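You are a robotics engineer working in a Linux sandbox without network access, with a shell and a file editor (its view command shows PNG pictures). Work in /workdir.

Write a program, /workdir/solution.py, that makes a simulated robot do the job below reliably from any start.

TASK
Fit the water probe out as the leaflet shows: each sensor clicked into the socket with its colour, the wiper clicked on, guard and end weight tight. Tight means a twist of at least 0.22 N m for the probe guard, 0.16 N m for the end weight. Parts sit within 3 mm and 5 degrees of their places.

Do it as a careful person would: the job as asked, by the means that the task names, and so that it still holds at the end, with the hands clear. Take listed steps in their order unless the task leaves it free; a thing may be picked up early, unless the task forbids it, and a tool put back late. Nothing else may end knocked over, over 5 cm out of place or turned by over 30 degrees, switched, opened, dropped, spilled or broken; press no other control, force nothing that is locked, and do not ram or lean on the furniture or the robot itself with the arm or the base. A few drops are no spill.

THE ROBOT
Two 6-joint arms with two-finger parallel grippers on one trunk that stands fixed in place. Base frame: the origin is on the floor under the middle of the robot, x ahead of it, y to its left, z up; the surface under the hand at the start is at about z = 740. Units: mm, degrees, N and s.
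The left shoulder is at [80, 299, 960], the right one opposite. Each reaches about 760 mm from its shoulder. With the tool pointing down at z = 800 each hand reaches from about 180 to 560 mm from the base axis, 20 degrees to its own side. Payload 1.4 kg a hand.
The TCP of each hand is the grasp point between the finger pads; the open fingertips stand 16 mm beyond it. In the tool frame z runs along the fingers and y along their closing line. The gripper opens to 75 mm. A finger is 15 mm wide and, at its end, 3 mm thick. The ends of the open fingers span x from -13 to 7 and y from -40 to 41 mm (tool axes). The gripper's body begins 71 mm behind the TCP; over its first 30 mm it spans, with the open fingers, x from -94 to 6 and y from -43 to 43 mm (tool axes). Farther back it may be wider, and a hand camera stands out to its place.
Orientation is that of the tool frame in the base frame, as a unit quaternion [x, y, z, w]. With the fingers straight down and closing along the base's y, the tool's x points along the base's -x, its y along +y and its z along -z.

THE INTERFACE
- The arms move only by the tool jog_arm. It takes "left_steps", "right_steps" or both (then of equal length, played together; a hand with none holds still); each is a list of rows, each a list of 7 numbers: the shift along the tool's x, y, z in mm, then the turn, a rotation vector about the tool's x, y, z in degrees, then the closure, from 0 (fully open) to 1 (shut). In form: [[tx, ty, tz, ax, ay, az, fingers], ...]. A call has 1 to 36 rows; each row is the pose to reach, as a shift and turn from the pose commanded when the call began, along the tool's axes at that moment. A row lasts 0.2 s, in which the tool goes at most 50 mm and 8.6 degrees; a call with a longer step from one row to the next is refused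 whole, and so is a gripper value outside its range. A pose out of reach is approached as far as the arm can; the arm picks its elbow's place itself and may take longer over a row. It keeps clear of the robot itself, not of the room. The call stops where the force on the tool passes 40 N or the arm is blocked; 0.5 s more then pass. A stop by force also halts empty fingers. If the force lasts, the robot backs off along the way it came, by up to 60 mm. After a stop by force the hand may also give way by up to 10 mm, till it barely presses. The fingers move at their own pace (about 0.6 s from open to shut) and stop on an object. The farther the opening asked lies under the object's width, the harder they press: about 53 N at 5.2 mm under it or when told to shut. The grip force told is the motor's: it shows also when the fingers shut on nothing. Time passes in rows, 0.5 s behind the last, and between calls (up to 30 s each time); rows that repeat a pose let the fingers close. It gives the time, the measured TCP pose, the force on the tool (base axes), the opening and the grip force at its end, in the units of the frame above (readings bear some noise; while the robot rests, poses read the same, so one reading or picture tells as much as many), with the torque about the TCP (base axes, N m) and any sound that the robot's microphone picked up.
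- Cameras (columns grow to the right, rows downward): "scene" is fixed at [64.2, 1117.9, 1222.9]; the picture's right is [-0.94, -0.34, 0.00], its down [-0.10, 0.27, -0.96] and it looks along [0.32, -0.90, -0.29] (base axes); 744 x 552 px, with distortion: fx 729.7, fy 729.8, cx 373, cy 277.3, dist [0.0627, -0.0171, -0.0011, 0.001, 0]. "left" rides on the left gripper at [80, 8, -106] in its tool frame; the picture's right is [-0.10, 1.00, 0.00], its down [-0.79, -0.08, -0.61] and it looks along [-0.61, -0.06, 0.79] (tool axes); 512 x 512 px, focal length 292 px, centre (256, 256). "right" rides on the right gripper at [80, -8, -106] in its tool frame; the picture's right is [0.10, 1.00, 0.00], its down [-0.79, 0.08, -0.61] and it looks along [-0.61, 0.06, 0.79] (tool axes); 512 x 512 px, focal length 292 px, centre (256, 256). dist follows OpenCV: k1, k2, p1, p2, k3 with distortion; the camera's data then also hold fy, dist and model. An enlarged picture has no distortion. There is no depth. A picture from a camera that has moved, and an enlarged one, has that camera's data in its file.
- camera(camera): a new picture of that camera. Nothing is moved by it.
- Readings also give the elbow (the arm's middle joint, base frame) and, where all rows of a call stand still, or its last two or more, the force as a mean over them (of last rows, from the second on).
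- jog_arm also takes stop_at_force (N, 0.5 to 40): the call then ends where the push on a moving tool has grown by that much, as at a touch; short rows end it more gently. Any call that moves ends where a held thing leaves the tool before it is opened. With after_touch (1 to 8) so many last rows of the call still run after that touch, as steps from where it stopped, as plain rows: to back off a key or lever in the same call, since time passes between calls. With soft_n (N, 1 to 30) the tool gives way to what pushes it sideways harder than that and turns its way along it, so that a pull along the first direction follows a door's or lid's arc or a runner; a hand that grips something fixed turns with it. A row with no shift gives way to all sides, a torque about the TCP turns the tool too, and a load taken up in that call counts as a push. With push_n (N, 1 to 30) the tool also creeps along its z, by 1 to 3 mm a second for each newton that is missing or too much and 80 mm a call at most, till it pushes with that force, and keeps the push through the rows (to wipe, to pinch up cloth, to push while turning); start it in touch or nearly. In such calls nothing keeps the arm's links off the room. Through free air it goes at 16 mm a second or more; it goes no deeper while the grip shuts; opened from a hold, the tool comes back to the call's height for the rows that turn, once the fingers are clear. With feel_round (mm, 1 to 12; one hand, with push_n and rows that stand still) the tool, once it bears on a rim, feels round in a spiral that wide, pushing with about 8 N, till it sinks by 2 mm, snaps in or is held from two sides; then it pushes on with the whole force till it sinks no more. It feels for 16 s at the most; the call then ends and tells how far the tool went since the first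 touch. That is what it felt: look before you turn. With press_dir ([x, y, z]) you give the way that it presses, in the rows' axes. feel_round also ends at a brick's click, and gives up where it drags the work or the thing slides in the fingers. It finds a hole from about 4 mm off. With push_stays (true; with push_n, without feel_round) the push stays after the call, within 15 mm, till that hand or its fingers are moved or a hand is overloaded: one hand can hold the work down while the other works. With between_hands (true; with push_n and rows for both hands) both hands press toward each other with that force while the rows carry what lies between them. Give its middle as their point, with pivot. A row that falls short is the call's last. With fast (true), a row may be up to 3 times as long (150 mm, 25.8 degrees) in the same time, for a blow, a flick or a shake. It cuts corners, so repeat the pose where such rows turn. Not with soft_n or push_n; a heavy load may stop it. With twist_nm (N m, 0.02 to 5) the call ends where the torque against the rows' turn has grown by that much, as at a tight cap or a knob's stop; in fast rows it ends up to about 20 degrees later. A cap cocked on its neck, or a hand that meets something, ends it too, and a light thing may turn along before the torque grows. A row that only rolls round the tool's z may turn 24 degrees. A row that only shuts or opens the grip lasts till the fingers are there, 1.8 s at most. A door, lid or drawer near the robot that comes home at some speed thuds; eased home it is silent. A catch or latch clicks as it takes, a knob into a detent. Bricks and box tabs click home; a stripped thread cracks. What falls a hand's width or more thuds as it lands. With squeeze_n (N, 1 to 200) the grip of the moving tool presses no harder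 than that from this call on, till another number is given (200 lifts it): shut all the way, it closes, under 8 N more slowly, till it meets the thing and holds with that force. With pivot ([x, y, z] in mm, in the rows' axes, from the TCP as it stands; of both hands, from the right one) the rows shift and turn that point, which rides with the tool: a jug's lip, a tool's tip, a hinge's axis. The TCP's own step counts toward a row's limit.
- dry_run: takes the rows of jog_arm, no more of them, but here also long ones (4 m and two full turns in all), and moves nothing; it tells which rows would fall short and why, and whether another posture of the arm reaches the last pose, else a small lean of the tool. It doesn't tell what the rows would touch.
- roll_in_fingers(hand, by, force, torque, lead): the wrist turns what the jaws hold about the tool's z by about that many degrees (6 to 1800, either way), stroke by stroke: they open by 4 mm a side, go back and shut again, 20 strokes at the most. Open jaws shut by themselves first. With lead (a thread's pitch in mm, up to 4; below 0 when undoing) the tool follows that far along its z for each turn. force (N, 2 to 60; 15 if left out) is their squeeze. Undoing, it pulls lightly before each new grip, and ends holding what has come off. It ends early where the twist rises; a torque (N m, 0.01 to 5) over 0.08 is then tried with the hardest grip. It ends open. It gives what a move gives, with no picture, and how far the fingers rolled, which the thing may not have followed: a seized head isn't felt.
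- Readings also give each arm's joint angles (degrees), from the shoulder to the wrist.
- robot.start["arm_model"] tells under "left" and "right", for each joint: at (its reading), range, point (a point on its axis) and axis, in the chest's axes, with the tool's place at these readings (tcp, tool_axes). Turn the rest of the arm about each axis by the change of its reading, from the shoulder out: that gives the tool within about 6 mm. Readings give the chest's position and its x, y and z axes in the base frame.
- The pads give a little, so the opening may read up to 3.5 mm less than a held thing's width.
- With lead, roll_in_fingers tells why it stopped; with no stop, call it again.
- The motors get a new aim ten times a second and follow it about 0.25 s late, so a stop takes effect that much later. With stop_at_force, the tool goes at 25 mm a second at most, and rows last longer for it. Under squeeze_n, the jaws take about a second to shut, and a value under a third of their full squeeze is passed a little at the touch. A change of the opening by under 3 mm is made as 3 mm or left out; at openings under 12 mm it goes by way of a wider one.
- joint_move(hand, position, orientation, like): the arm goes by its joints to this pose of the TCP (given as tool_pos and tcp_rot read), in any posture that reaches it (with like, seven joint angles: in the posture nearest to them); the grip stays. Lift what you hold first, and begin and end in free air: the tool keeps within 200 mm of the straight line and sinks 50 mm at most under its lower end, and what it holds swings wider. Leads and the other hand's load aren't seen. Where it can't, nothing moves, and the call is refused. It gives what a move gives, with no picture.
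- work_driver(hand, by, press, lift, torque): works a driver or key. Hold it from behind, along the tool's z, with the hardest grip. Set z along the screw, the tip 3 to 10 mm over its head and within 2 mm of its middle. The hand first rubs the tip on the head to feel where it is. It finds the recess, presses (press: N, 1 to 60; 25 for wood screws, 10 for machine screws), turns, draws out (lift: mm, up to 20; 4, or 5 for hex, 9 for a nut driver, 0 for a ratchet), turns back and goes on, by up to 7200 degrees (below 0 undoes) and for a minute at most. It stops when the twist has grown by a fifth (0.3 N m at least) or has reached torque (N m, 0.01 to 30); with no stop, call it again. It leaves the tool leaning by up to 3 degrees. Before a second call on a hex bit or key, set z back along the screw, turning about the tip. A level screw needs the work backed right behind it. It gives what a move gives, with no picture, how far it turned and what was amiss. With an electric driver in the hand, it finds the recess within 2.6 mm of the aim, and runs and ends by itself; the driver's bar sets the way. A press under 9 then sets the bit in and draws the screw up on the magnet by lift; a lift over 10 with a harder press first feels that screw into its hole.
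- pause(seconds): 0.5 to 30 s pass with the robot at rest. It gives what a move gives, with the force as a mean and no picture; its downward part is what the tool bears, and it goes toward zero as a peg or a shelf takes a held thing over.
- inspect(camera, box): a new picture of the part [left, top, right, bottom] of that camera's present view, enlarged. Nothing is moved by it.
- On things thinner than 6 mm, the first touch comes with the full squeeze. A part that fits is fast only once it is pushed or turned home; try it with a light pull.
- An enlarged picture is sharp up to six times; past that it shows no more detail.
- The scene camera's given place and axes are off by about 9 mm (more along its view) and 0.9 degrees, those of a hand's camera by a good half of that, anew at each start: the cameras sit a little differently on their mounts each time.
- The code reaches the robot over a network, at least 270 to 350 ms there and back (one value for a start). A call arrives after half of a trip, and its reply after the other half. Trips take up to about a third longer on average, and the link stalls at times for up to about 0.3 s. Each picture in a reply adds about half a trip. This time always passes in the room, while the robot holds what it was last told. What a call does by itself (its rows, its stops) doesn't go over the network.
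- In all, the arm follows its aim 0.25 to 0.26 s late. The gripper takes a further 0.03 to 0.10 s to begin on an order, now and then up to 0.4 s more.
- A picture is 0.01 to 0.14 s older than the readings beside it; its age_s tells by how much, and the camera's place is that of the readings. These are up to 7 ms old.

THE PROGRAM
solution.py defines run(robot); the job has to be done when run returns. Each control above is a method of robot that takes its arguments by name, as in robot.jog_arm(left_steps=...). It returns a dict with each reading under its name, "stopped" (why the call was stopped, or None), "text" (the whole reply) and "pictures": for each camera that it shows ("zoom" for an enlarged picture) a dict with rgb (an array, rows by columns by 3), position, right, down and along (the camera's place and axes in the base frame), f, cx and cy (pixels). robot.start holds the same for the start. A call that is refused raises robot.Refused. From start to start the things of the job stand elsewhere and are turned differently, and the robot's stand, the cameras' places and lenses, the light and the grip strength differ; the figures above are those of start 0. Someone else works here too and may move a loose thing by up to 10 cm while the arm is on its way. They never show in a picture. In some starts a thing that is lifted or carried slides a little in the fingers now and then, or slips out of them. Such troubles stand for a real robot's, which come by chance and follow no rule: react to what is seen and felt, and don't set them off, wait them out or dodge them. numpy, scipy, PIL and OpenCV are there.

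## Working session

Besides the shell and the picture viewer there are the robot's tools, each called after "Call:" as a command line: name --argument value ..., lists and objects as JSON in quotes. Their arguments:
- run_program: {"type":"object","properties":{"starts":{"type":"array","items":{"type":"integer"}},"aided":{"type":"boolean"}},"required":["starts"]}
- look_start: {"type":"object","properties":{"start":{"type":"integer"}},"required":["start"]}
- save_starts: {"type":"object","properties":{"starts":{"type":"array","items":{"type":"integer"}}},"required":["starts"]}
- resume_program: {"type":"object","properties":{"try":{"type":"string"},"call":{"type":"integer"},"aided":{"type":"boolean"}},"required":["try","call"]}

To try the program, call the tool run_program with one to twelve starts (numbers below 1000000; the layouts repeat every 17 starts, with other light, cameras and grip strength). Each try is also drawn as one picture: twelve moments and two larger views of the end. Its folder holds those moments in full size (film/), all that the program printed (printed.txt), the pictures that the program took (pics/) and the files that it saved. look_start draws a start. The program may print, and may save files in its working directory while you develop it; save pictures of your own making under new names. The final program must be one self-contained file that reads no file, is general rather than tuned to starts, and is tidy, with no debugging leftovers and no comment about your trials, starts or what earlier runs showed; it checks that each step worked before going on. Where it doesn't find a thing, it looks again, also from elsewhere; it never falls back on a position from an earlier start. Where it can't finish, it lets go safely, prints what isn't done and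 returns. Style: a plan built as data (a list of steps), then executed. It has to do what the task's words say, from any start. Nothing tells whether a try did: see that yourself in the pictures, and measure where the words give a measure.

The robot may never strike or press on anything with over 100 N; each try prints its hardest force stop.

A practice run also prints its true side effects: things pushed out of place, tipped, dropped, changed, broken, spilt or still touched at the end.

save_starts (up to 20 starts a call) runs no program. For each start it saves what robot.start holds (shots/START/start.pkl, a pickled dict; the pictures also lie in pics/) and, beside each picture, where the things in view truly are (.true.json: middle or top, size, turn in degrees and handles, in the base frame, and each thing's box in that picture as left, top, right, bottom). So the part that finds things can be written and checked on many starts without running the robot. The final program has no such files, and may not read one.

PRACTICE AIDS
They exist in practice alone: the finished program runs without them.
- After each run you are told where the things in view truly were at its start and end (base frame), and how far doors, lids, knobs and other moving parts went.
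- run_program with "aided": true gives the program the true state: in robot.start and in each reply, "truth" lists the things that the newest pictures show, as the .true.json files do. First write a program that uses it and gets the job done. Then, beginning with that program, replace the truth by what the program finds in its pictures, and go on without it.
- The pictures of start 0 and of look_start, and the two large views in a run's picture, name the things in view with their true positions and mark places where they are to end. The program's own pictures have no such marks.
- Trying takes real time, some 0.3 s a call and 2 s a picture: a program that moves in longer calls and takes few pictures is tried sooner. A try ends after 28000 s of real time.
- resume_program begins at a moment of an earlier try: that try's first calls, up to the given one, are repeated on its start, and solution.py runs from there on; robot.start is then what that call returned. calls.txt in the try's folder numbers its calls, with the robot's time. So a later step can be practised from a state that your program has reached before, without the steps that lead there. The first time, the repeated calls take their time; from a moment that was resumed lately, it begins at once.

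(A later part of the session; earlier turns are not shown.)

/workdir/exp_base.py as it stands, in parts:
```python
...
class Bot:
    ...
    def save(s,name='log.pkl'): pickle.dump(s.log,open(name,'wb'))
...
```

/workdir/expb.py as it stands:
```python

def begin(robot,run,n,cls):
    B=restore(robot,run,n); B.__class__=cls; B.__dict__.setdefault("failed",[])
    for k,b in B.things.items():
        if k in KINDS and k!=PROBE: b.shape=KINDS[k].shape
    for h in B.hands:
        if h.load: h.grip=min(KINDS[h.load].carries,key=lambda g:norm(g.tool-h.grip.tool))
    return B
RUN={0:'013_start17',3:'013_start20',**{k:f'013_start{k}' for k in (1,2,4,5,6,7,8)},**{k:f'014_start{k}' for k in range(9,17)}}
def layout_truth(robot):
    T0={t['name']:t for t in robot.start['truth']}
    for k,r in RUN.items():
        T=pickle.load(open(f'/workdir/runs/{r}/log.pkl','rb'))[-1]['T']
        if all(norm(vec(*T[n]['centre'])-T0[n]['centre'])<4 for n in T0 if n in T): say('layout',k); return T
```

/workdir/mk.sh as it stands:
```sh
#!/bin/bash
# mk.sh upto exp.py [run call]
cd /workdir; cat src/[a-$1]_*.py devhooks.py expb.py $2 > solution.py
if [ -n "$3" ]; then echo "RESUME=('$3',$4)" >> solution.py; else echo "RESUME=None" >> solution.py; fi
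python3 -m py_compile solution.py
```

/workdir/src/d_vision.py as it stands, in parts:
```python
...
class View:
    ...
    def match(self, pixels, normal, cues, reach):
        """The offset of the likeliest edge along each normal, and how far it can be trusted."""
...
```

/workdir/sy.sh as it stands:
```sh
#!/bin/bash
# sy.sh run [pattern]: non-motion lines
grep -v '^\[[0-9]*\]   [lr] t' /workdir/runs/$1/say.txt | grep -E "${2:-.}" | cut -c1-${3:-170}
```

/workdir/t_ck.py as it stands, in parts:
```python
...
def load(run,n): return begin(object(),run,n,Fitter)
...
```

View /workdir/tmp/m.png

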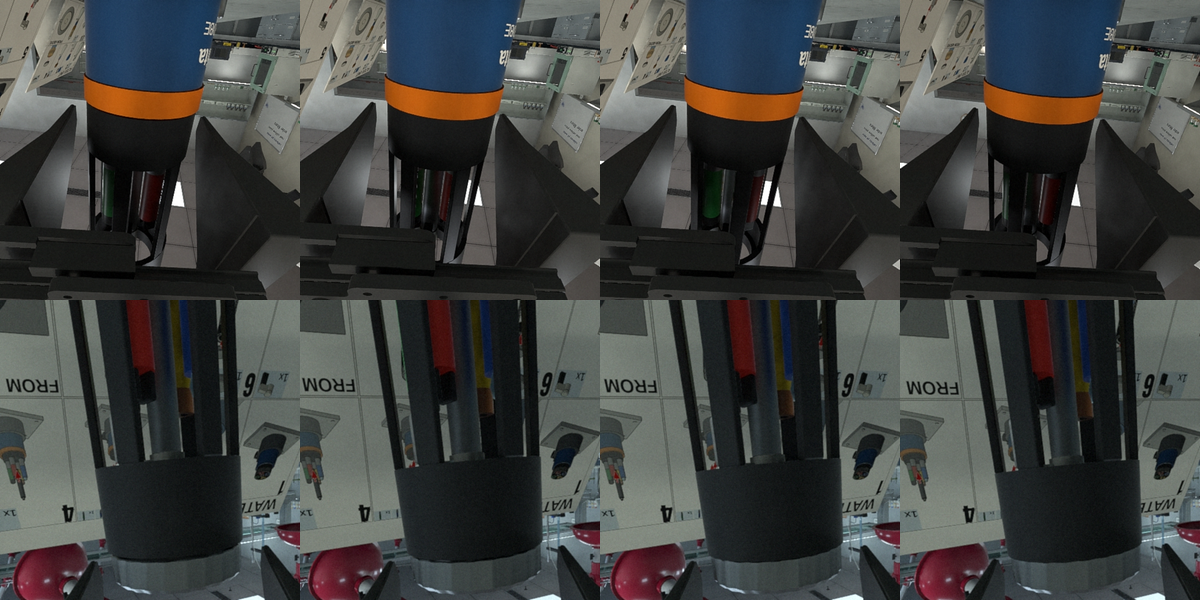

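View /workdir/runs/083_start234/film.png

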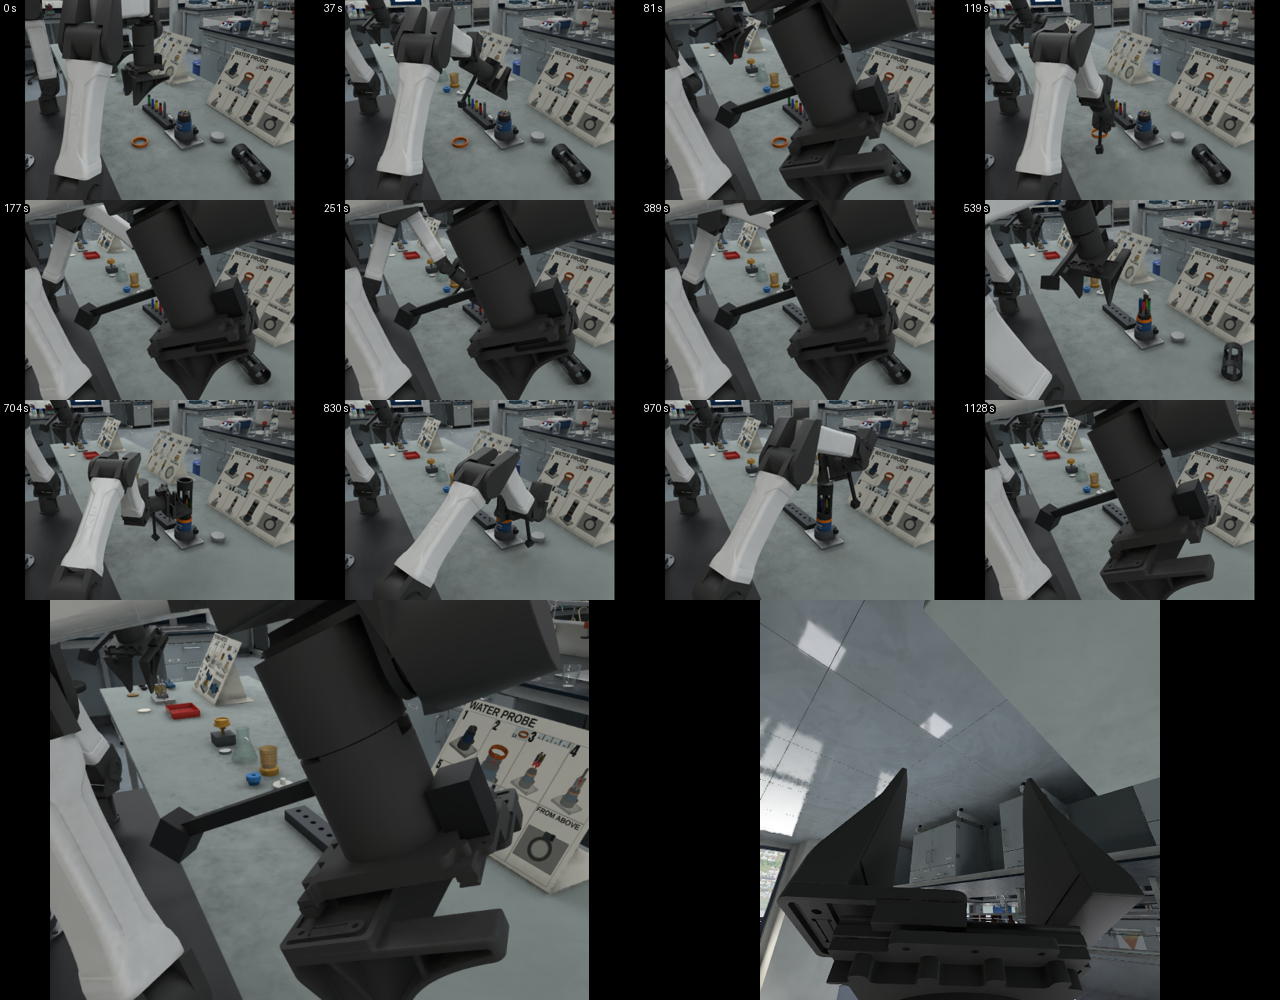

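Call:
run_program --starts '[239,240,241,252,265,256,257,258,269,282]'

```text
start 239: the program ran to its end; ended at 1239 s after 714 calls; force stops 0; side effects: none; picture: runs/084_start239/film.png
truly, at the start (base frame, mm): bumper ring middle [406.0, -75.0, 745.0], turned -94.0 degrees; green oxygen sensor middle [581.0, 258.0, 783.0], turned -111.0 degrees; blue acidity sensor middle [568.0, 225.0, 783.0], turned -111.0 degrees; yellow turbidity sensor middle [555.0, 191.0, 783.0], turned -111.0 degrees; red conductivity sensor middle [542.0, 158.0, 783.0], turned -111.0 degrees; wiper shaft middle [529.0, 124.0, 795.0], turned -111.0 degrees; wiper brush middle [512.0, 81.0, 780.0], turned -111.0 degrees; probe guard middle [328.0, -255.0, 769.0], turned 126.0 degrees; end weight middle [666.0, -392.0, 750.0], turned -179.0 degrees; silicone bung middle [470.0, 465.0, 753.0], turned -90.0 degrees; filter funnel middle [540.0, 525.0, 779.0], turned -90.0 degrees; funnel lid middle [535.0, 405.0, 753.0], turned -90.0 degrees; suction flask middle [505.0, 647.0, 795.0], turned -90.0 degrees
truly, at the end (base frame, mm): bumper ring middle [510.0, -90.0, 830.0], turned -110.0 degrees; green oxygen sensor middle [522.0, -102.0, 877.0], turned -146.0 degrees; blue acidity sensor middle [498.0, -79.0, 877.0], turned -147.0 degrees; yellow turbidity sensor middle [522.0, -79.0, 877.0], turned -172.0 degrees; red conductivity sensor middle [498.0, -102.0, 877.0], turned -119.0 degrees; wiper shaft middle [510.0, -90.0, 889.0], turned -152.0 degrees; wiper brush middle [510.0, -97.0, 931.0], turned -93.0 degrees; probe guard middle [510.0, -90.0, 902.0], turned 97.0 degrees; end weight middle [510.0, -90.0, 971.0], turned -144.0 degrees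; silicone bung middle [470.0, 465.0, 753.0], turned -90.0 degrees
Trying again: the probe guard slipped out of the fingers.
The probe guard is tight at 0.64 N m.
The end weight is tight at 0.36 N m.
The probe is fitted out.

start 240: the program ran to its end; ended at 988 s after 590 calls; force stops 0; side effects: none; picture: runs/084_start240/film.png
truly, at the start (base frame, mm): bumper ring middle [405.0, -367.0, 745.0], turned 98.0 degrees; green oxygen sensor middle [593.0, 307.0, 783.0], turned -117.0 degrees; blue acidity sensor middle [577.0, 274.0, 783.0], turned -117.0 degrees; yellow turbidity sensor middle [561.0, 242.0, 783.0], turned -117.0 degrees; red conductivity sensor middle [545.0, 210.0, 783.0], turned -117.0 degrees; wiper shaft middle [529.0, 178.0, 795.0], turned -117.0 degrees; wiper brush middle [508.0, 136.0, 780.0], turned -117.0 degrees; probe guard middle [535.0, -234.0, 769.0], turned -64.0 degrees; end weight middle [439.0, -75.0, 750.0], turned -114.0 degrees; silicone bung middle [520.0, 565.0, 753.0], turned -90.0 degrees; funnel lid middle [585.0, 505.0, 753.0], turned -90.0 degrees; filter funnel middle [590.0, 625.0, 779.0], turned -90.0 degrees
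truly, at the end (base frame, mm): bumper ring middle [560.0, 10.0, 830.0], turned 165.0 degrees; green oxygen sensor middle [572.0, -2.0, 877.0], turned -139.0 degrees; blue acidity sensor middle [548.0, 21.0, 877.0], turned -155.0 degrees; yellow turbidity sensor middle [572.0, 21.0, 877.0], turned -179.0 degrees; red conductivity sensor middle [548.0, -2.0, 877.0], turned -118.0 degrees; wiper shaft middle [560.0, 10.0, 889.0], turned -135.0 degrees; wiper brush middle [560.0, 3.0, 931.0], turned -90.0 degrees; probe guard middle [560.0, 10.0, 902.0], turned -173.0 degrees; end weight middle [560.0, 10.0, 971.0], turned -99.0 degrees
The probe guard is tight at 0.61 N m.
The end weight is tight at 0.39 N m.
The probe is fitted out.

start 241: the program ran to its end; ended at 1084 s after 632 calls; force stops 0; side effects: none; picture: runs/084_start241/film.png
truly, at the start (base frame, mm): bumper ring middle [357.0, -27.0, 745.0], turned -64.0 degrees; green oxygen sensor middle [531.0, 250.0, 783.0], turned -112.0 degrees; blue acidity sensor middle [517.0, 217.0, 783.0], turned -112.0 degrees; yellow turbidity sensor middle [504.0, 184.0, 783.0], turned -112.0 degrees; red conductivity sensor middle [490.0, 150.0, 783.0], turned -112.0 degrees; wiper shaft middle [477.0, 117.0, 795.0], turned -112.0 degrees; wiper brush middle [460.0, 74.0, 780.0], turned -112.0 degrees; probe guard middle [627.0, -101.0, 769.0], turned 145.0 degrees; end weight middle [450.0, -197.0, 750.0], turned -59.0 degrees; silicone bung middle [470.0, 515.0, 753.0], turned -90.0 degrees; filter funnel middle [540.0, 575.0, 779.0], turned -90.0 degrees; funnel lid middle [535.0, 455.0, 753.0], turned -90.0 degrees; suction flask middle [505.0, 697.0, 795.0], turned -90.0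 degrees; sensor holder middle [496.0, 163.0, 765.0], turned -112.0 degrees
truly, at the end (base frame, mm): bumper ring middle [511.0, -41.0, 830.0], turned -75.0 degrees; green oxygen sensor middle [522.0, -52.0, 877.0], turned -146.0 degrees; blue acidity sensor middle [498.0, -29.0, 877.0], turned -148.0 degrees; yellow turbidity sensor middle [522.0, -29.0, 877.0], turned -169.0 degrees; red conductivity sensor middle [498.0, -52.0, 877.0], turned -107.0 degrees; wiper shaft middle [510.0, -40.0, 889.0], turned -161.0 degrees; wiper brush middle [510.0, -47.0, 931.0], turned -90.0 degrees; probe guard middle [510.0, -40.0, 902.0], turned 178.0 degrees; end weight middle [510.0, -40.0, 971.0], turned -46.0 degrees; silicone bung middle [470.0, 515.0, 753.0], turned -90.0 degrees
The probe guard is tight at 0.48 N m.
The end weight is tight at 0.79 N m.
The probe is fitted out.

start 252: the program ran to its end; ended at 1095 s after 647 calls; force stops 0; side effects: none; picture: runs/084_start252/film.png
truly, at the start (base frame, mm): bumper ring middle [624.0, 99.0, 745.0], turned -109.0 degrees; green oxygen sensor middle [327.0, 582.0, 783.0], turned -45.0 degrees; blue acidity sensor middle [353.0, 556.0, 783.0], turned -45.0 degrees; yellow turbidity sensor middle [378.0, 531.0, 783.0], turned -45.0 degrees; red conductivity sensor middle [404.0, 505.0, 783.0], turned -45.0 degrees; wiper shaft middle [429.0, 480.0, 795.0], turned -45.0 degrees; wiper brush middle [462.0, 447.0, 780.0], turned -45.0 degrees; probe guard middle [568.0, 272.0, 769.0], turned 107.0 degrees; end weight middle [318.0, 211.0, 750.0], turned 52.0 degrees; funnel lid middle [92.0, 735.0, 753.0], turned -45.0 degrees; silicone bung middle [4.0, 732.0, 753.0], turned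 -45.0 degrees; sensor holder middle [394.0, 515.0, 765.0], turned -45.0 degrees; filter funnel middle [11.0, 824.0, 779.0], turned -45.0 degrees
truly, at the end (base frame, mm): bumper ring middle [425.0, 368.0, 830.0], turned -78.0 degrees; green oxygen sensor middle [441.0, 368.0, 877.0], turned -80.0 degrees; blue acidity sensor middle [408.0, 368.0, 877.0], turned -83.0 degrees; yellow turbidity sensor middle [424.0, 384.0, 877.0], turned -103.0 degrees; red conductivity sensor middle [424.0, 351.0, 877.0], turned -50.0 degrees; wiper shaft middle [424.0, 368.0, 889.0], turned -29.0 degrees; wiper brush middle [429.0, 363.0, 931.0], turned -50.0 degrees; probe guard middle [424.0, 368.0, 902.0], turned 128.0 degrees; end weight middle [424.0, 368.0, 971.0], turned 141.0 degrees; sensor holder middle [394.0, 515.0, 765.0], turned -45.0 degrees; funnel lid middle [92.0, 735.0, 753.0], turned -45.0 degrees
The probe guard is tight at 0.44 N m.
The end weight is tight at 0.69 N m.
The probe is fitted out.

start 265: the program ran to its end; ended at 1064 s after 655 calls; force stops 0; side effects: none; picture: runs/084_start265/film.png
truly, at the start (base frame, mm): bumper ring middle [528.0, 7.0, 745.0], turned 142.0 degrees; green oxygen sensor middle [302.0, 602.0, 783.0], turned -67.0 degrees; blue acidity sensor middle [316.0, 569.0, 783.0], turned -67.0 degrees; yellow turbidity sensor middle [330.0, 536.0, 783.0], turned -67.0 degrees; red conductivity sensor middle [344.0, 502.0, 783.0], turned -67.0 degrees; wiper shaft middle [357.0, 469.0, 795.0], turned -67.0 degrees; wiper brush middle [376.0, 426.0, 780.0], turned -67.0 degrees; probe guard middle [556.0, 227.0, 769.0], turned -156.0 degrees; end weight middle [512.0, 433.0, 750.0], turned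 -138.0 degrees; sensor holder middle [338.0, 515.0, 765.0], turned -67.0 degrees
truly, at the end (base frame, mm): bumper ring middle [424.0, 297.0, 830.0], turned 174.0 degrees; green oxygen sensor middle [441.0, 297.0, 877.0], turned -121.0 degrees; blue acidity sensor middle [408.0, 297.0, 877.0], turned -123.0 degrees; yellow turbidity sensor middle [424.0, 314.0, 877.0], turned -135.0 degrees; red conductivity sensor middle [424.0, 280.0, 877.0], turned -77.0 degrees; wiper shaft middle [424.0, 297.0, 889.0], turned -141.0 degrees; wiper brush middle [429.0, 292.0, 931.0], turned -46.0 degrees; probe guard middle [424.0, 297.0, 902.0], turned -161.0 degrees; end weight middle [424.0, 297.0, 971.0], turned -159.0 degrees; sensor holder middle [338.0, 515.0, 765.0], turned -67.0 degrees
The probe guard is tight at 0.55 N m.
The end weight is tight at 0.37 N m.
The probe is fitted out.

start 256: the program ran to its end; ended at 1416 s after 806 calls; force stops 0; side effects: none; picture: runs/084_start256/film.png
truly, at the start (base frame, mm): bumper ring middle [406.0, -75.0, 745.0], turned -94.0 degrees; green oxygen sensor middle [581.0, 258.0, 783.0], turned -111.0 degrees; blue acidity sensor middle [568.0, 225.0, 783.0], turned -111.0 degrees; yellow turbidity sensor middle [555.0, 191.0, 783.0], turned -111.0 degrees; red conductivity sensor middle [542.0, 158.0, 783.0], turned -111.0 degrees; wiper shaft middle [529.0, 124.0, 795.0], turned -111.0 degrees; wiper brush middle [512.0, 81.0, 780.0], turned -111.0 degrees; probe guard middle [328.0, -255.0, 769.0], turned 126.0 degrees; end weight middle [666.0, -392.0, 750.0], turned -179.0 degrees; silicone bung middle [470.0, 465.0, 753.0], turned -90.0 degrees; filter funnel middle [540.0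, 525.0, 779.0], turned -90.0 degrees; funnel lid middle [535.0, 405.0, 753.0], turned -90.0 degrees; suction flask middle [505.0, 647.0, 795.0], turned -90.0 degrees
truly, at the end (base frame, mm): bumper ring middle [511.0, -90.0, 830.0], turned -111.0 degrees; green oxygen sensor middle [522.0, -102.0, 877.0], turned -145.0 degrees; blue acidity sensor middle [498.0, -79.0, 877.0], turned -149.0 degrees; yellow turbidity sensor middle [522.0, -79.0, 877.0], turned -171.0 degrees; red conductivity sensor middle [498.0, -102.0, 877.0], turned -115.0 degrees; wiper shaft middle [510.0, -90.0, 889.0], turned -162.0 degrees; wiper brush middle [510.0, -97.0, 931.0], turned -91.0 degrees; probe guard middle [510.0, -90.0, 902.0], turned 138.0 degrees; end weight middle [510.0, -90.0, 971.0], turned -142.0 degrees; silicone bung middle [470.0, 465.0, 753.0], turned -90.0 degrees
The probe guard is tight at 0.78 N m.
Trying again: the end weight has slid in the fingers.
Trying again: the end weight slipped out of the fingers.
The end weight is tight at 0.58 N m.
The probe is fitted out.

start 257: the program ran to its end; ended at 1047 s after 608 calls; force stops 0; side effects: none; picture: runs/084_start257/film.png
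truly, at the start (base frame, mm): bumper ring middle [405.0, -366.0, 745.0], turned 98.0 degrees; green oxygen sensor middle [593.0, 307.0, 783.0], turned -117.0 degrees; blue acidity sensor middle [577.0, 275.0, 783.0], turned -117.0 degrees; yellow turbidity sensor middle [561.0, 242.0, 783.0], turned -117.0 degrees; red conductivity sensor middle [545.0, 210.0, 783.0], turned -117.0 degrees; wiper shaft middle [528.0, 178.0, 795.0], turned -117.0 degrees; wiper brush middle [508.0, 136.0, 780.0], turned -117.0 degrees; probe guard middle [535.0, -234.0, 769.0], turned -64.0 degrees; end weight middle [439.0, -75.0, 750.0], turned -114.0 degrees; silicone bung middle [520.0, 565.0, 753.0], turned -90.0 degrees; funnel lid middle [585.0, 505.0, 753.0], turned -90.0 degrees; filter funnel middle [590.0, 625.0, 779.0], turned -90.0 degrees
truly, at the end (base frame, mm): bumper ring middle [560.0, 10.0, 830.0], turned 136.0 degrees; green oxygen sensor middle [572.0, -2.0, 877.0], turned -137.0 degrees; blue acidity sensor middle [548.0, 22.0, 877.0], turned -155.0 degrees; yellow turbidity sensor middle [572.0, 22.0, 877.0], turned 179.0 degrees; red conductivity sensor middle [548.0, -2.0, 877.0], turned -118.0 degrees; wiper shaft middle [560.0, 10.0, 889.0], turned -133.0 degrees; wiper brush middle [560.0, 3.0, 931.0], turned -92.0 degrees; probe guard middle [560.0, 10.0, 902.0], turned -156.0 degrees; end weight middle [560.0, 10.0, 971.0], turned -99.0 degrees
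The probe guard is tight at 0.57 N m.
The end weight is tight at 0.42 N m.
The probe is fitted out.

start 258: the program ran to its end; ended at 1095 s after 628 calls; force stops 0; side effects: none; picture: runs/084_start258/film.png
truly, at the start (base frame, mm): bumper ring middle [357.0, -27.0, 745.0], turned -64.0 degrees; green oxygen sensor middle [531.0, 250.0, 783.0], turned -112.0 degrees; blue acidity sensor middle [517.0, 217.0, 783.0], turned -112.0 degrees; yellow turbidity sensor middle [504.0, 184.0, 783.0], turned -112.0 degrees; red conductivity sensor middle [490.0, 150.0, 783.0], turned -112.0 degrees; wiper shaft middle [477.0, 117.0, 795.0], turned -112.0 degrees; wiper brush middle [460.0, 74.0, 780.0], turned -112.0 degrees; probe guard middle [627.0, -101.0, 769.0], turned 145.0 degrees; end weight middle [450.0, -197.0, 750.0], turned -59.0 degrees; silicone bung middle [470.0, 515.0, 753.0], turned -90.0 degrees; filter funnel middle [540.0, 575.0, 779.0], turned -90.0 degrees; funnel lid middle [535.0, 455.0, 753.0], turned -90.0 degrees; suction flask middle [505.0, 697.0, 795.0], turned -90.0 degrees; sensor holder middle [496.0, 163.0, 765.0], turned -112.0 degrees
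truly, at the end (base frame, mm): bumper ring middle [510.0, -40.0, 830.0], turned -74.0 degrees; green oxygen sensor middle [522.0, -52.0, 877.0], turned -146.0 degrees; blue acidity sensor middle [498.0, -29.0, 877.0], turned -149.0 degrees; yellow turbidity sensor middle [522.0, -29.0, 877.0], turned -168.0 degrees; red conductivity sensor middle [498.0, -52.0, 877.0], turned -119.0 degrees; wiper shaft middle [510.0, -40.0, 889.0], turned -163.0 degrees; wiper brush middle [510.0, -47.0, 931.0], turned -90.0 degrees; probe guard middle [510.0, -40.0, 902.0], turned -116.0 degrees; end weight middle [510.0, -40.0, 971.0], turned -45.0 degrees; silicone bung middle [470.0, 515.0, 753.0], turned -90.0 degrees
The probe guard is tight at 0.78 N m.
The end weight is tight at 0.70 N m.
The probe is fitted out.

start 269: the program ran to its end; ended at 1053 s after 633 calls; force stops 0; side effects: none; picture: runs/084_start269/film.png
truly, at the start (base frame, mm): bumper ring middle [624.0, 99.0, 745.0], turned -109.0 degrees; green oxygen sensor middle [327.0, 582.0, 783.0], turned -45.0 degrees; blue acidity sensor middle [353.0, 556.0, 783.0], turned -45.0 degrees; yellow turbidity sensor middle [378.0, 531.0, 783.0], turned -45.0 degrees; red conductivity sensor middle [404.0, 505.0, 783.0], turned -45.0 degrees; wiper shaft middle [429.0, 480.0, 795.0], turned -45.0 degrees; wiper brush middle [462.0, 447.0, 780.0], turned -45.0 degrees; probe guard middle [568.0, 272.0, 769.0], turned 107.0 degrees; end weight middle [318.0, 211.0, 750.0], turned 52.0 degrees; sensor holder middle [394.0, 515.0, 765.0], turned -45.0 degrees
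truly, at the end (base frame, mm): bumper ring middle [424.0, 368.0, 830.0], turned -74.0 degrees; green oxygen sensor middle [441.0, 368.0, 877.0], turned -79.0 degrees; blue acidity sensor middle [408.0, 368.0, 877.0], turned -83.0 degrees; yellow turbidity sensor middle [424.0, 384.0, 877.0], turned -104.0 degrees; red conductivity sensor middle [424.0, 351.0, 877.0], turned -50.0 degrees; wiper shaft middle [424.0, 368.0, 889.0], turned -29.0 degrees; wiper brush middle [429.0, 363.0, 931.0], turned -45.0 degrees; probe guard middle [424.0, 368.0, 902.0], turned -141.0 degrees; end weight middle [424.0, 368.0, 971.0], turned 142.0 degrees; sensor holder middle [394.0, 515.0, 765.0], turned -45.0 degrees; funnel lid middle [92.0, 735.0, 753.0], turned -45.0 degrees
The probe guard is tight at 0.71 N m.
The end weight is tight at 0.41 N m.
The probe is fitted out.

start 282: the program ran to its end; ended at 1316 s after 791 calls; force stops 4, the hardest at 43 N; side effects: none; picture: runs/084_start282/film.png
truly, at the start (base frame, mm): bumper ring middle [528.0, 7.0, 745.0], turned 142.0 degrees; green oxygen sensor middle [302.0, 602.0, 783.0], turned -67.0 degrees; blue acidity sensor middle [316.0, 569.0, 783.0], turned -67.0 degrees; yellow turbidity sensor middle [330.0, 536.0, 783.0], turned -67.0 degrees; red conductivity sensor middle [344.0, 502.0, 783.0], turned -67.0 degrees; wiper shaft middle [357.0, 469.0, 795.0], turned -67.0 degrees; wiper brush middle [376.0, 426.0, 780.0], turned -67.0 degrees; probe guard middle [556.0, 227.0, 769.0], turned -156.0 degrees; end weight middle [512.0, 433.0, 750.0], turned -138.0 degrees; sensor holder middle [338.0, 515.0, 765.0], turned -67.0 degrees; probe leaflet middle [700.0, 493.0, 873.0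], turned -46.0 degrees
truly, at the end (base frame, mm): bumper ring middle [424.0, 298.0, 830.0], turned 164.0 degrees; green oxygen sensor middle [441.0, 297.0, 877.0], turned -120.0 degrees; blue acidity sensor middle [408.0, 297.0, 877.0], turned -133.0 degrees; yellow turbidity sensor middle [424.0, 314.0, 877.0], turned -135.0 degrees; red conductivity sensor middle [424.0, 280.0, 877.0], turned -77.0 degrees; wiper shaft middle [424.0, 297.0, 889.0], turned -142.0 degrees; wiper brush middle [429.0, 292.0, 931.0], turned -47.0 degrees; probe guard middle [424.0, 297.0, 902.0], turned -135.0 degrees; end weight middle [424.0, 297.0, 971.0], turned -158.0 degrees; sensor holder middle [338.0, 515.0, 765.0], turned -67.0 degrees; funnel lid middle [92.0, 665.0, 753.0], turned -45.0 degrees; silicone bung middle [4.0, 661.0, 753.0], turned -45.0 degrees
Trying again: the bumper ring is not where it was.
Trying again: the blue sensor has not clicked in.
The probe guard is tight at 0.61 N m.
The end weight is tight at 0.60 N m.
The probe is fitted out.
```

```bash
cd /workdir && ./mk.sh l exp0.py && grep -n "def true_rel" -A14 devhooks.py expb.py | head -30
```

```text
devhooks.py:65:def true_rel(n):
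devhooks.py-66-    t=_LAST.get('truth',{}).get(TN[n]); return t and ('T',*map(int,t['centre'][:2]),int(t['foot_top_z'][0]),int(t['yaw']),t['tilt'])
```

Call:
run_program --starts '[252,239]' --aided true

```text
start 252: the program ran to its end; ended at 1355 s after 775 calls; force stops 0; side effects: none; picture: runs/085_start252/film.png
truly, at the start (base frame, mm): bumper ring middle [624.0, 99.0, 745.0], turned -109.0 degrees; green oxygen sensor middle [327.0, 582.0, 783.0], turned -45.0 degrees; blue acidity sensor middle [353.0, 556.0, 783.0], turned -45.0 degrees; yellow turbidity sensor middle [378.0, 531.0, 783.0], turned -45.0 degrees; red conductivity sensor middle [404.0, 505.0, 783.0], turned -45.0 degrees; wiper shaft middle [429.0, 480.0, 795.0], turned -45.0 degrees; wiper brush middle [462.0, 447.0, 780.0], turned -45.0 degrees; probe guard middle [568.0, 272.0, 769.0], turned 107.0 degrees; end weight middle [318.0, 211.0, 750.0], turned 52.0 degrees; funnel lid middle [92.0, 735.0, 753.0], turned -45.0 degrees; silicone bung middle [4.0, 732.0, 753.0], turned -45.0 degrees; sensor holder middle [394.0, 515.0, 765.0], turned -45.0 degrees; filter funnel middle [11.0, 824.0, 779.0], turned -45.0 degrees
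truly, at the end (base frame, mm): bumper ring middle [424.0, 367.0, 830.0], turned -78.0 degrees; green oxygen sensor middle [441.0, 368.0, 877.0], turned -80.0 degrees; blue acidity sensor middle [408.0, 368.0, 877.0], turned -81.0 degrees; yellow turbidity sensor middle [424.0, 384.0, 877.0], turned -104.0 degrees; red conductivity sensor middle [424.0, 351.0, 877.0], turned -50.0 degrees; wiper shaft middle [424.0, 368.0, 889.0], turned -30.0 degrees; wiper brush middle [429.0, 363.0, 931.0], turned -45.0 degrees; probe guard middle [424.0, 368.0, 902.0], turned 143.0 degrees; end weight middle [424.0, 368.0, 971.0], turned 145.0 degrees; sensor holder middle [394.0, 515.0, 765.0], turned -45.0 degrees; funnel lid middle [92.0, 735.0, 753.0], turned -45.0 degrees
The probe guard is tight at 0.63 N m.
Trying again: the end weight slipped out of the fingers.
The end weight is tight at 0.51 N m.
The probe is fitted out.

start 239: the program ran to its end; ended at 1185 s after 682 calls; force stops 0; side effects: none; picture: runs/085_start239/film.png
truly, at the start (base frame, mm): bumper ring middle [406.0, -75.0, 745.0], turned -94.0 degrees; green oxygen sensor middle [581.0, 258.0, 783.0], turned -111.0 degrees; blue acidity sensor middle [568.0, 225.0, 783.0], turned -111.0 degrees; yellow turbidity sensor middle [555.0, 191.0, 783.0], turned -111.0 degrees; red conductivity sensor middle [542.0, 158.0, 783.0], turned -111.0 degrees; wiper shaft middle [529.0, 124.0, 795.0], turned -111.0 degrees; wiper brush middle [512.0, 81.0, 780.0], turned -111.0 degrees; probe guard middle [328.0, -255.0, 769.0], turned 126.0 degrees; end weight middle [666.0, -392.0, 750.0], turned -179.0 degrees; silicone bung middle [470.0, 465.0, 753.0], turned -90.0 degrees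; filter funnel middle [540.0, 525.0, 779.0], turned -90.0 degrees; funnel lid middle [535.0, 405.0, 753.0], turned -90.0 degrees; suction flask middle [505.0, 647.0, 795.0], turned -90.0 degrees
truly, at the end (base frame, mm): bumper ring middle [510.0, -90.0, 830.0], turned -107.0 degrees; green oxygen sensor middle [522.0, -102.0, 877.0], turned -146.0 degrees; blue acidity sensor middle [498.0, -79.0, 877.0], turned -148.0 degrees; yellow turbidity sensor middle [522.0, -79.0, 877.0], turned -171.0 degrees; red conductivity sensor middle [498.0, -102.0, 877.0], turned -111.0 degrees; wiper shaft middle [510.0, -90.0, 889.0], turned -150.0 degrees; wiper brush middle [510.0, -97.0, 931.0], turned -90.0 degrees; probe guard middle [510.0, -90.0, 902.0], turned 176.0 degrees; end weight middle [510.0, -90.0, 971.0], turned -143.0 degrees; silicone bung middle [470.0, 465.0, 753.0], turned -90.0 degrees
The probe guard is tight at 0.78 N m.
The end weight is tight at 0.59 N m.
The probe is fitted out.
```

```bash
cd /workdir && cp final_v4.py solution.py && ./sy.sh 085_start252 "brush" 170 | tail -22; echo; ./sy.sh 085_start239 "gauge wiper brush" 170; ls runs/084_start252/pics/*_zoom.png | wc -l; grep -c inspect runs/084_start252/calls.txt; cat runs/084_start252/pics/$(ls runs/084_start252/pics | grep zoom.json | head -1)
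```

```text
[352] confirm wiper brush 0.34 [412. 503. 782.] 2 ('T', 462, 447, 766, -45, 1)
[353] confirm wiper brush 0.33 [404. 516. 779.] -1 ('T', 462, 447, 766, -45, 1)
[357] choice wiper brush left 2 16 False
[359] look wiper brush 0.79 [461.82 453.22 765.56] [ 1.48  1.46 -0.44] [-0.77 -0.03 -0.91] ('T', 462, 447, 766, -45, 1)
[361] look wiper brush 0.89 [461.39 454.03 765.31] [-0.43  0.82 -0.25] [ 0.11 -0.06 -2.33] ('T', 462, 447, 766, -45, 1)
[368] load wiper brush 0.99 [-0.76 -0.11  1.05] [ 2.43 -1.11  1.55] 95
[370] probe wiper brush 0.97 [-0.45 -0.6  -0.  ] [-0.39 -0.23  0.07]
[370] load wiper brush 0.91 [-0.15  0.16  0.24] [ 0.31 -0.39  0.36] 94
[372] probe wiper brush 0.95 [ 0.02 -1.31 -0.3 ] [-0.37 -0.31 -0.06]
[372] load wiper brush 0.98 [-0.13 -0.09  0.17] [-0.03 -0.1  -0.17] 83
[374] probe wiper brush 0.95 [ 0.03 -1.42  0.09] [-0.46 -0.36 -0.05]
[374] load wiper brush 0.95 [ 0.05 -0.12 -0.07] [-0.28  0.15 -0.36] 82
[379] probe wiper brush 0.94 [ 0.17 -1.45 -0.39] [-0.39 -0.3   0.01]
[379] load wiper brush 0.97 [-0.12  0.05  0.14] [-0.05  0.1   0.09] 78
[380] probe wiper brush 0.92 [ 0.19 -1.44 -0.41] [-0.4  -0.32  0.02]
[382] probe wiper brush 0.9 [-0.71  0.07 -0.8 ] [-0.08  0.04  0.03]
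[384] probe wiper brush 0.9 [-0.63  0.66 -0.62] [0.05 0.16 0.12]
[386] probe wiper brush 0.9 [-0.63 -0.07 -0.78] [-0.11  0.16 -0.02]
[388] probe wiper brush 0.9 [-0.72 -0.34 -1.62] [-0.05  0.29 -0.08]
[392] gauge wiper brush 0.91 [0.2  0.14 0.07] [0.06 0.04 0.69] ('T', 429, 363, 917, -43, 0)
[394] gauge wiper brush 0.88 [0.07 0.   0.17] [-0.02 -0.13  2.49] ('T', 429, 363, 917, -43, 0)
[405] gauge wiper brush 0.86 [ 0.28  0.05 -0.06] [-0.05  0.02  0.91] ('T', 429, 363, 917, -45, 0)

[351] gauge wiper brush 0.97 [-0.08 -0.1   0.25] [0.08 0.01 0.77] ('T', 510, -97, 917, -90, 0)
[353] gauge wiper brush 0.99 [-0.08 -0.05  0.37] [0.06 0.11 0.47] ('T', 510, -97, 917, -90, 0)
211
211
{"position": [152.6, 307.8, 1135.1], "right": [0.0952, 0.9948, 0.0373], "down": [0.4584, -0.0772, 0.8853], "along": [0.8836, -0.0671, -0.4634], "f": 530.6, "cx": 248.7, "cy": 234.2, "age_s": 0.12}
```

```bash
cd /workdir && for r in $(ls runs | grep -E "^0(72|74|75|77|79|82|85)_"); do ./sy.sh $r "gauge wiper brush" 200 2>/dev/null | tail -1 | sed "s/^/$r /"; done > tmp/brush.txt; python3 - <<'E'
import re,numpy as np,pickle
R=[]
for l in open('/workdir/tmp/brush.txt'):
    m=re.match(r"(\S+) \[(\d+)\] gauge wiper brush (\S+) \[(.*?)\] \[(.*?)\] \('T', (.*)\)",l)
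    if not m: continue
    run=m[1]; est=float(m[5].split()[2]); L=pickle.load(open(f'/workdir/runs/{run}/log.pkl','rb'))
    tgt=-45 if int(run.split('start')[1])%17 in(10,14) else -90
    ys=[(e['n'],e['T']['wiper brush']['yaw']) for e in L if e['n']>=int(m[2]) and e.get('T') and 'wiper brush' in e['T']]
    if ys: R.append((run,float(m[3]),est,ys[0][1]-tgt,ys[-1][1]-tgt))
A=np.array([r[1:] for r in R]); print(len(A))
print('est err',np.percentile(A[:,1]-A[:,2],[0,5,50,95,100]).round(1),'true then',np.percentile(A[:,2],[0,5,50,95,100]).round(1),'later change',np.percentile(A[:,3]-A[:,2],[0,5,50,95,100]).round(1))
for r in R:
    if abs(r[2]-r[3])>1.8 or abs(r[4]-r[3])>0.8 or abs(r[4])>2.5: print(r[0],np.round(r[1:],2))
E
```

```text
73
est err [-1.7 -1.4  0.5  1.2  1.4] true then [-2.  -2.   0.   1.4  2. ] later change [0. 0. 0. 0. 0.]
```

```bash
cd /workdir && python3 - <<'E'
import glob,json,numpy as np
from PIL import Image,ImageDraw
R='runs/084_start252'
F=sorted(glob.glob(R+'/pics/*_zoom.png'),key=lambda f:int(f.split('/')[-1].split('_')[0]))
C=[l.split() for l in open(R+'/calls.txt')]; I=[(int(c[0]),float(c[1])) for c in C if c[-1]=='inspect']
sel=[(n,t,f) for (n,t),f in zip(I,F) if 355<n<480]
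for n,t,f in sel:
    d=json.load(open(f[:-4]+'.json')); print(n,t,f.split('/')[-1],np.round(d['position']),end=' | ')
sel=sel[:40]
W=Image.new('RGB',(1400,4*175+175))
for k,(n,t,f) in enumerate(sel):
    im=Image.open(f).convert('RGB').resize((175,175)); ImageDraw.Draw(im).text((2,2),str(n),fill='yellow'); W.paste(im,(k%8*175,k//8*175))
W.save('tmp/m.png')
E
```

```text
356 523.7 399_zoom.png [ 139. -255. 1134.] | 357 524.3 400_zoom.png [ 139. -255. 1134.] | 359 526.8 403_zoom.png [ 152. -309. 1137.] | 360 527.3 404_zoom.png [ 152. -309. 1137.] | 362 530.2 406_zoom.png [ 289. -203. 1125.] | 363 530.7 407_zoom.png [ 289. -203. 1125.] | 366 538.5 410_zoom.png [ 285.  208. 1118.] | 367 539.0 411_zoom.png [ 285.  208. 1118.] | 369 542.7 413_zoom.png [ 128.  358. 1140.] | 370 543.2 414_zoom.png [ 129.  358. 1140.] | 372 546.1 416_zoom.png [ 299.  355. 1119.] | 373 546.7 417_zoom.png [ 299.  355. 1119.] | 376 552.9 420_zoom.png [ 298. -352. 1122.] | 377 553.4 421_zoom.png [ 298. -352. 1122.] | 379 556.4 424_zoom.png [ 135. -353. 1135.] | 380 556.9 425_zoom.png [ 135. -353. 1135.] | 383 565.8 428_zoom.png [547. 378. 854.] | 385 570.1 430_zoom.png [557. 350. 805.] | 392 580.5 437_zoom.png [561. 350. 830.] | 393 581.0 438_zoom.png [561. 350. 830.] | 395 584.2 440_zoom.png [547. 298. 828.] | 409 607.6 455_zoom.png [472. 127. 952.] | 411 612.2 457_zoom.png [470. 127. 907.] | 418 623.2 465_zoom.png [475. 122. 931.] | 420 629.4 467_zoom.png [326. 438. 921.] | 422 631.8 469_zoom.png [329. 437. 902.] | 427 637.7 474_zoom.png [328. 437. 889.] | 430 641.3 477_zoom.png [328. 437. 874.] | 436 648.2 483_zoom.png [329. 437. 858.] | 454 680.7 502_zoom.png [354. 242. 810.] | 462 698.9 511_zoom.png [359. 257. 808.] | 470 716.4 519_zoom.png [359. 257. 807.] | 477 732.9 527_zoom.png [360. 256.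 806.] | 
```

View /workdir/tmp/m.png

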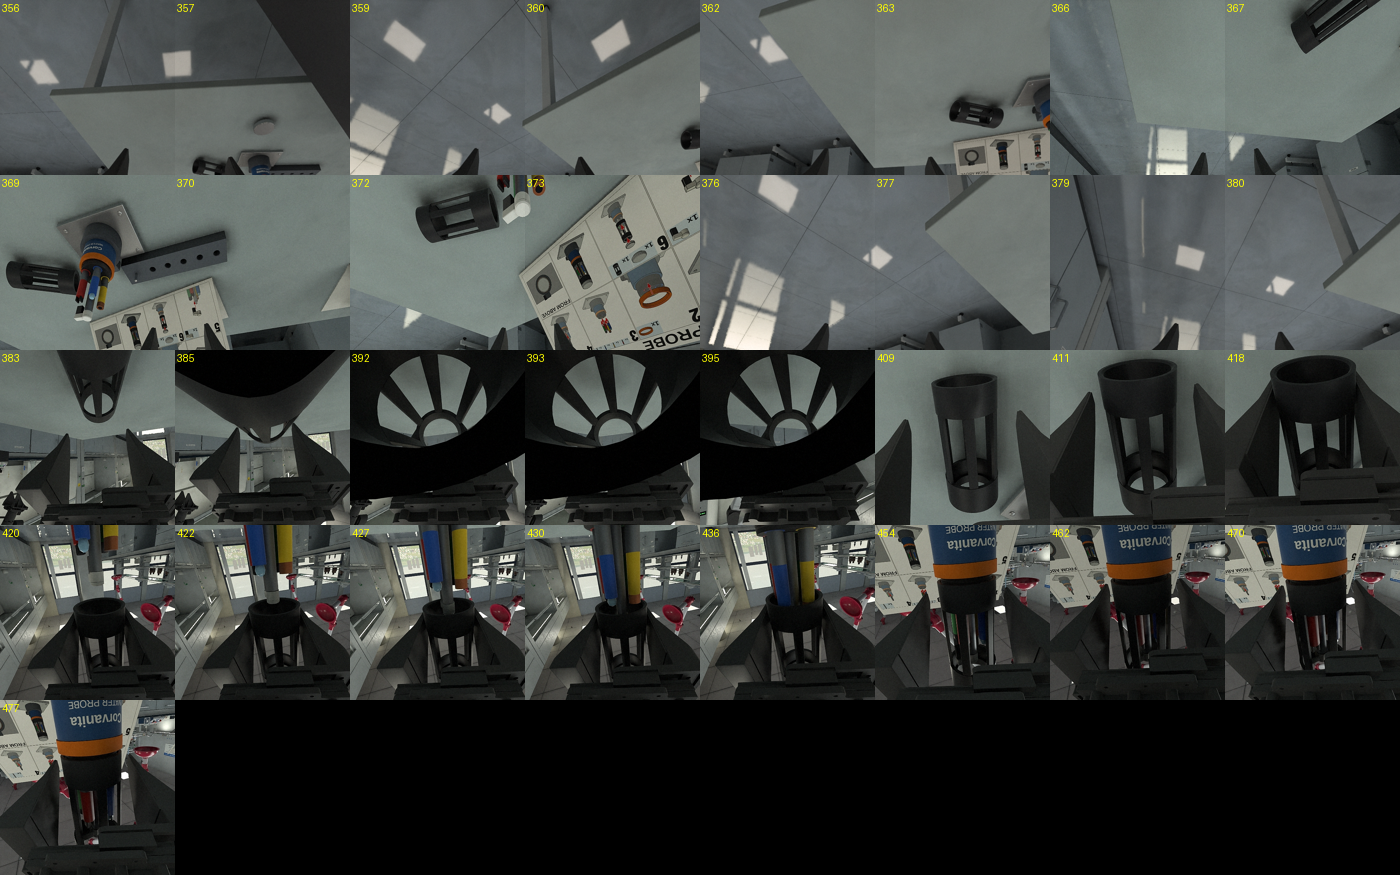

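```bash
cd /workdir && python3 - <<'E'
import glob,json,numpy as np
from PIL import Image,ImageDraw
R='runs/084_start252'
F=sorted(glob.glob(R+'/pics/*_zoom.png'),key=lambda f:int(f.split('/')[-1].split('_')[0]))
C=[l.split() for l in open(R+'/calls.txt')]; I=[(int(c[0]),float(c[1])) for c in C if c[-1]=='inspect']
sel=[(n,t,f) for (n,t),f in zip(I,F) if 300<n<349][-12:]
W=Image.new('RGB',(1200,900))
for k,(n,t,f) in enumerate(sel):
    d=json.load(open(f[:-4]+'.json')); print(n,t,f.split('/')[-1],np.round(d['position']),end=' | ')
    im=Image.open(f).convert('RGB').resize((300,300)); ImageDraw.Draw(im).text((2,2),str(n),fill='yellow'); W.paste(im,(k%4*300,k//4*300))
W.save('tmp/m.png')
E
```

```text
322 476.8 364_zoom.png [322. 470. 849.] | 324 480.1 366_zoom.png [312. 449. 988.] | 326 482.6 368_zoom.png [315. 450. 970.] | 330 487.1 372_zoom.png [315. 451. 960.] | 331 488.0 373_zoom.png [315. 451. 960.] | 333 490.4 375_zoom.png [315. 450. 958.] | 335 493.0 377_zoom.png [315. 450. 958.] | 337 495.4 379_zoom.png [314. 450. 957.] | 339 497.8 381_zoom.png [314. 450. 956.] | 341 500.3 384_zoom.png [312. 449. 955.] | 345 506.8 388_zoom.png [308. 454. 989.] | 347 508.9 390_zoom.png [ 305.  452. 1029.] | 
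```

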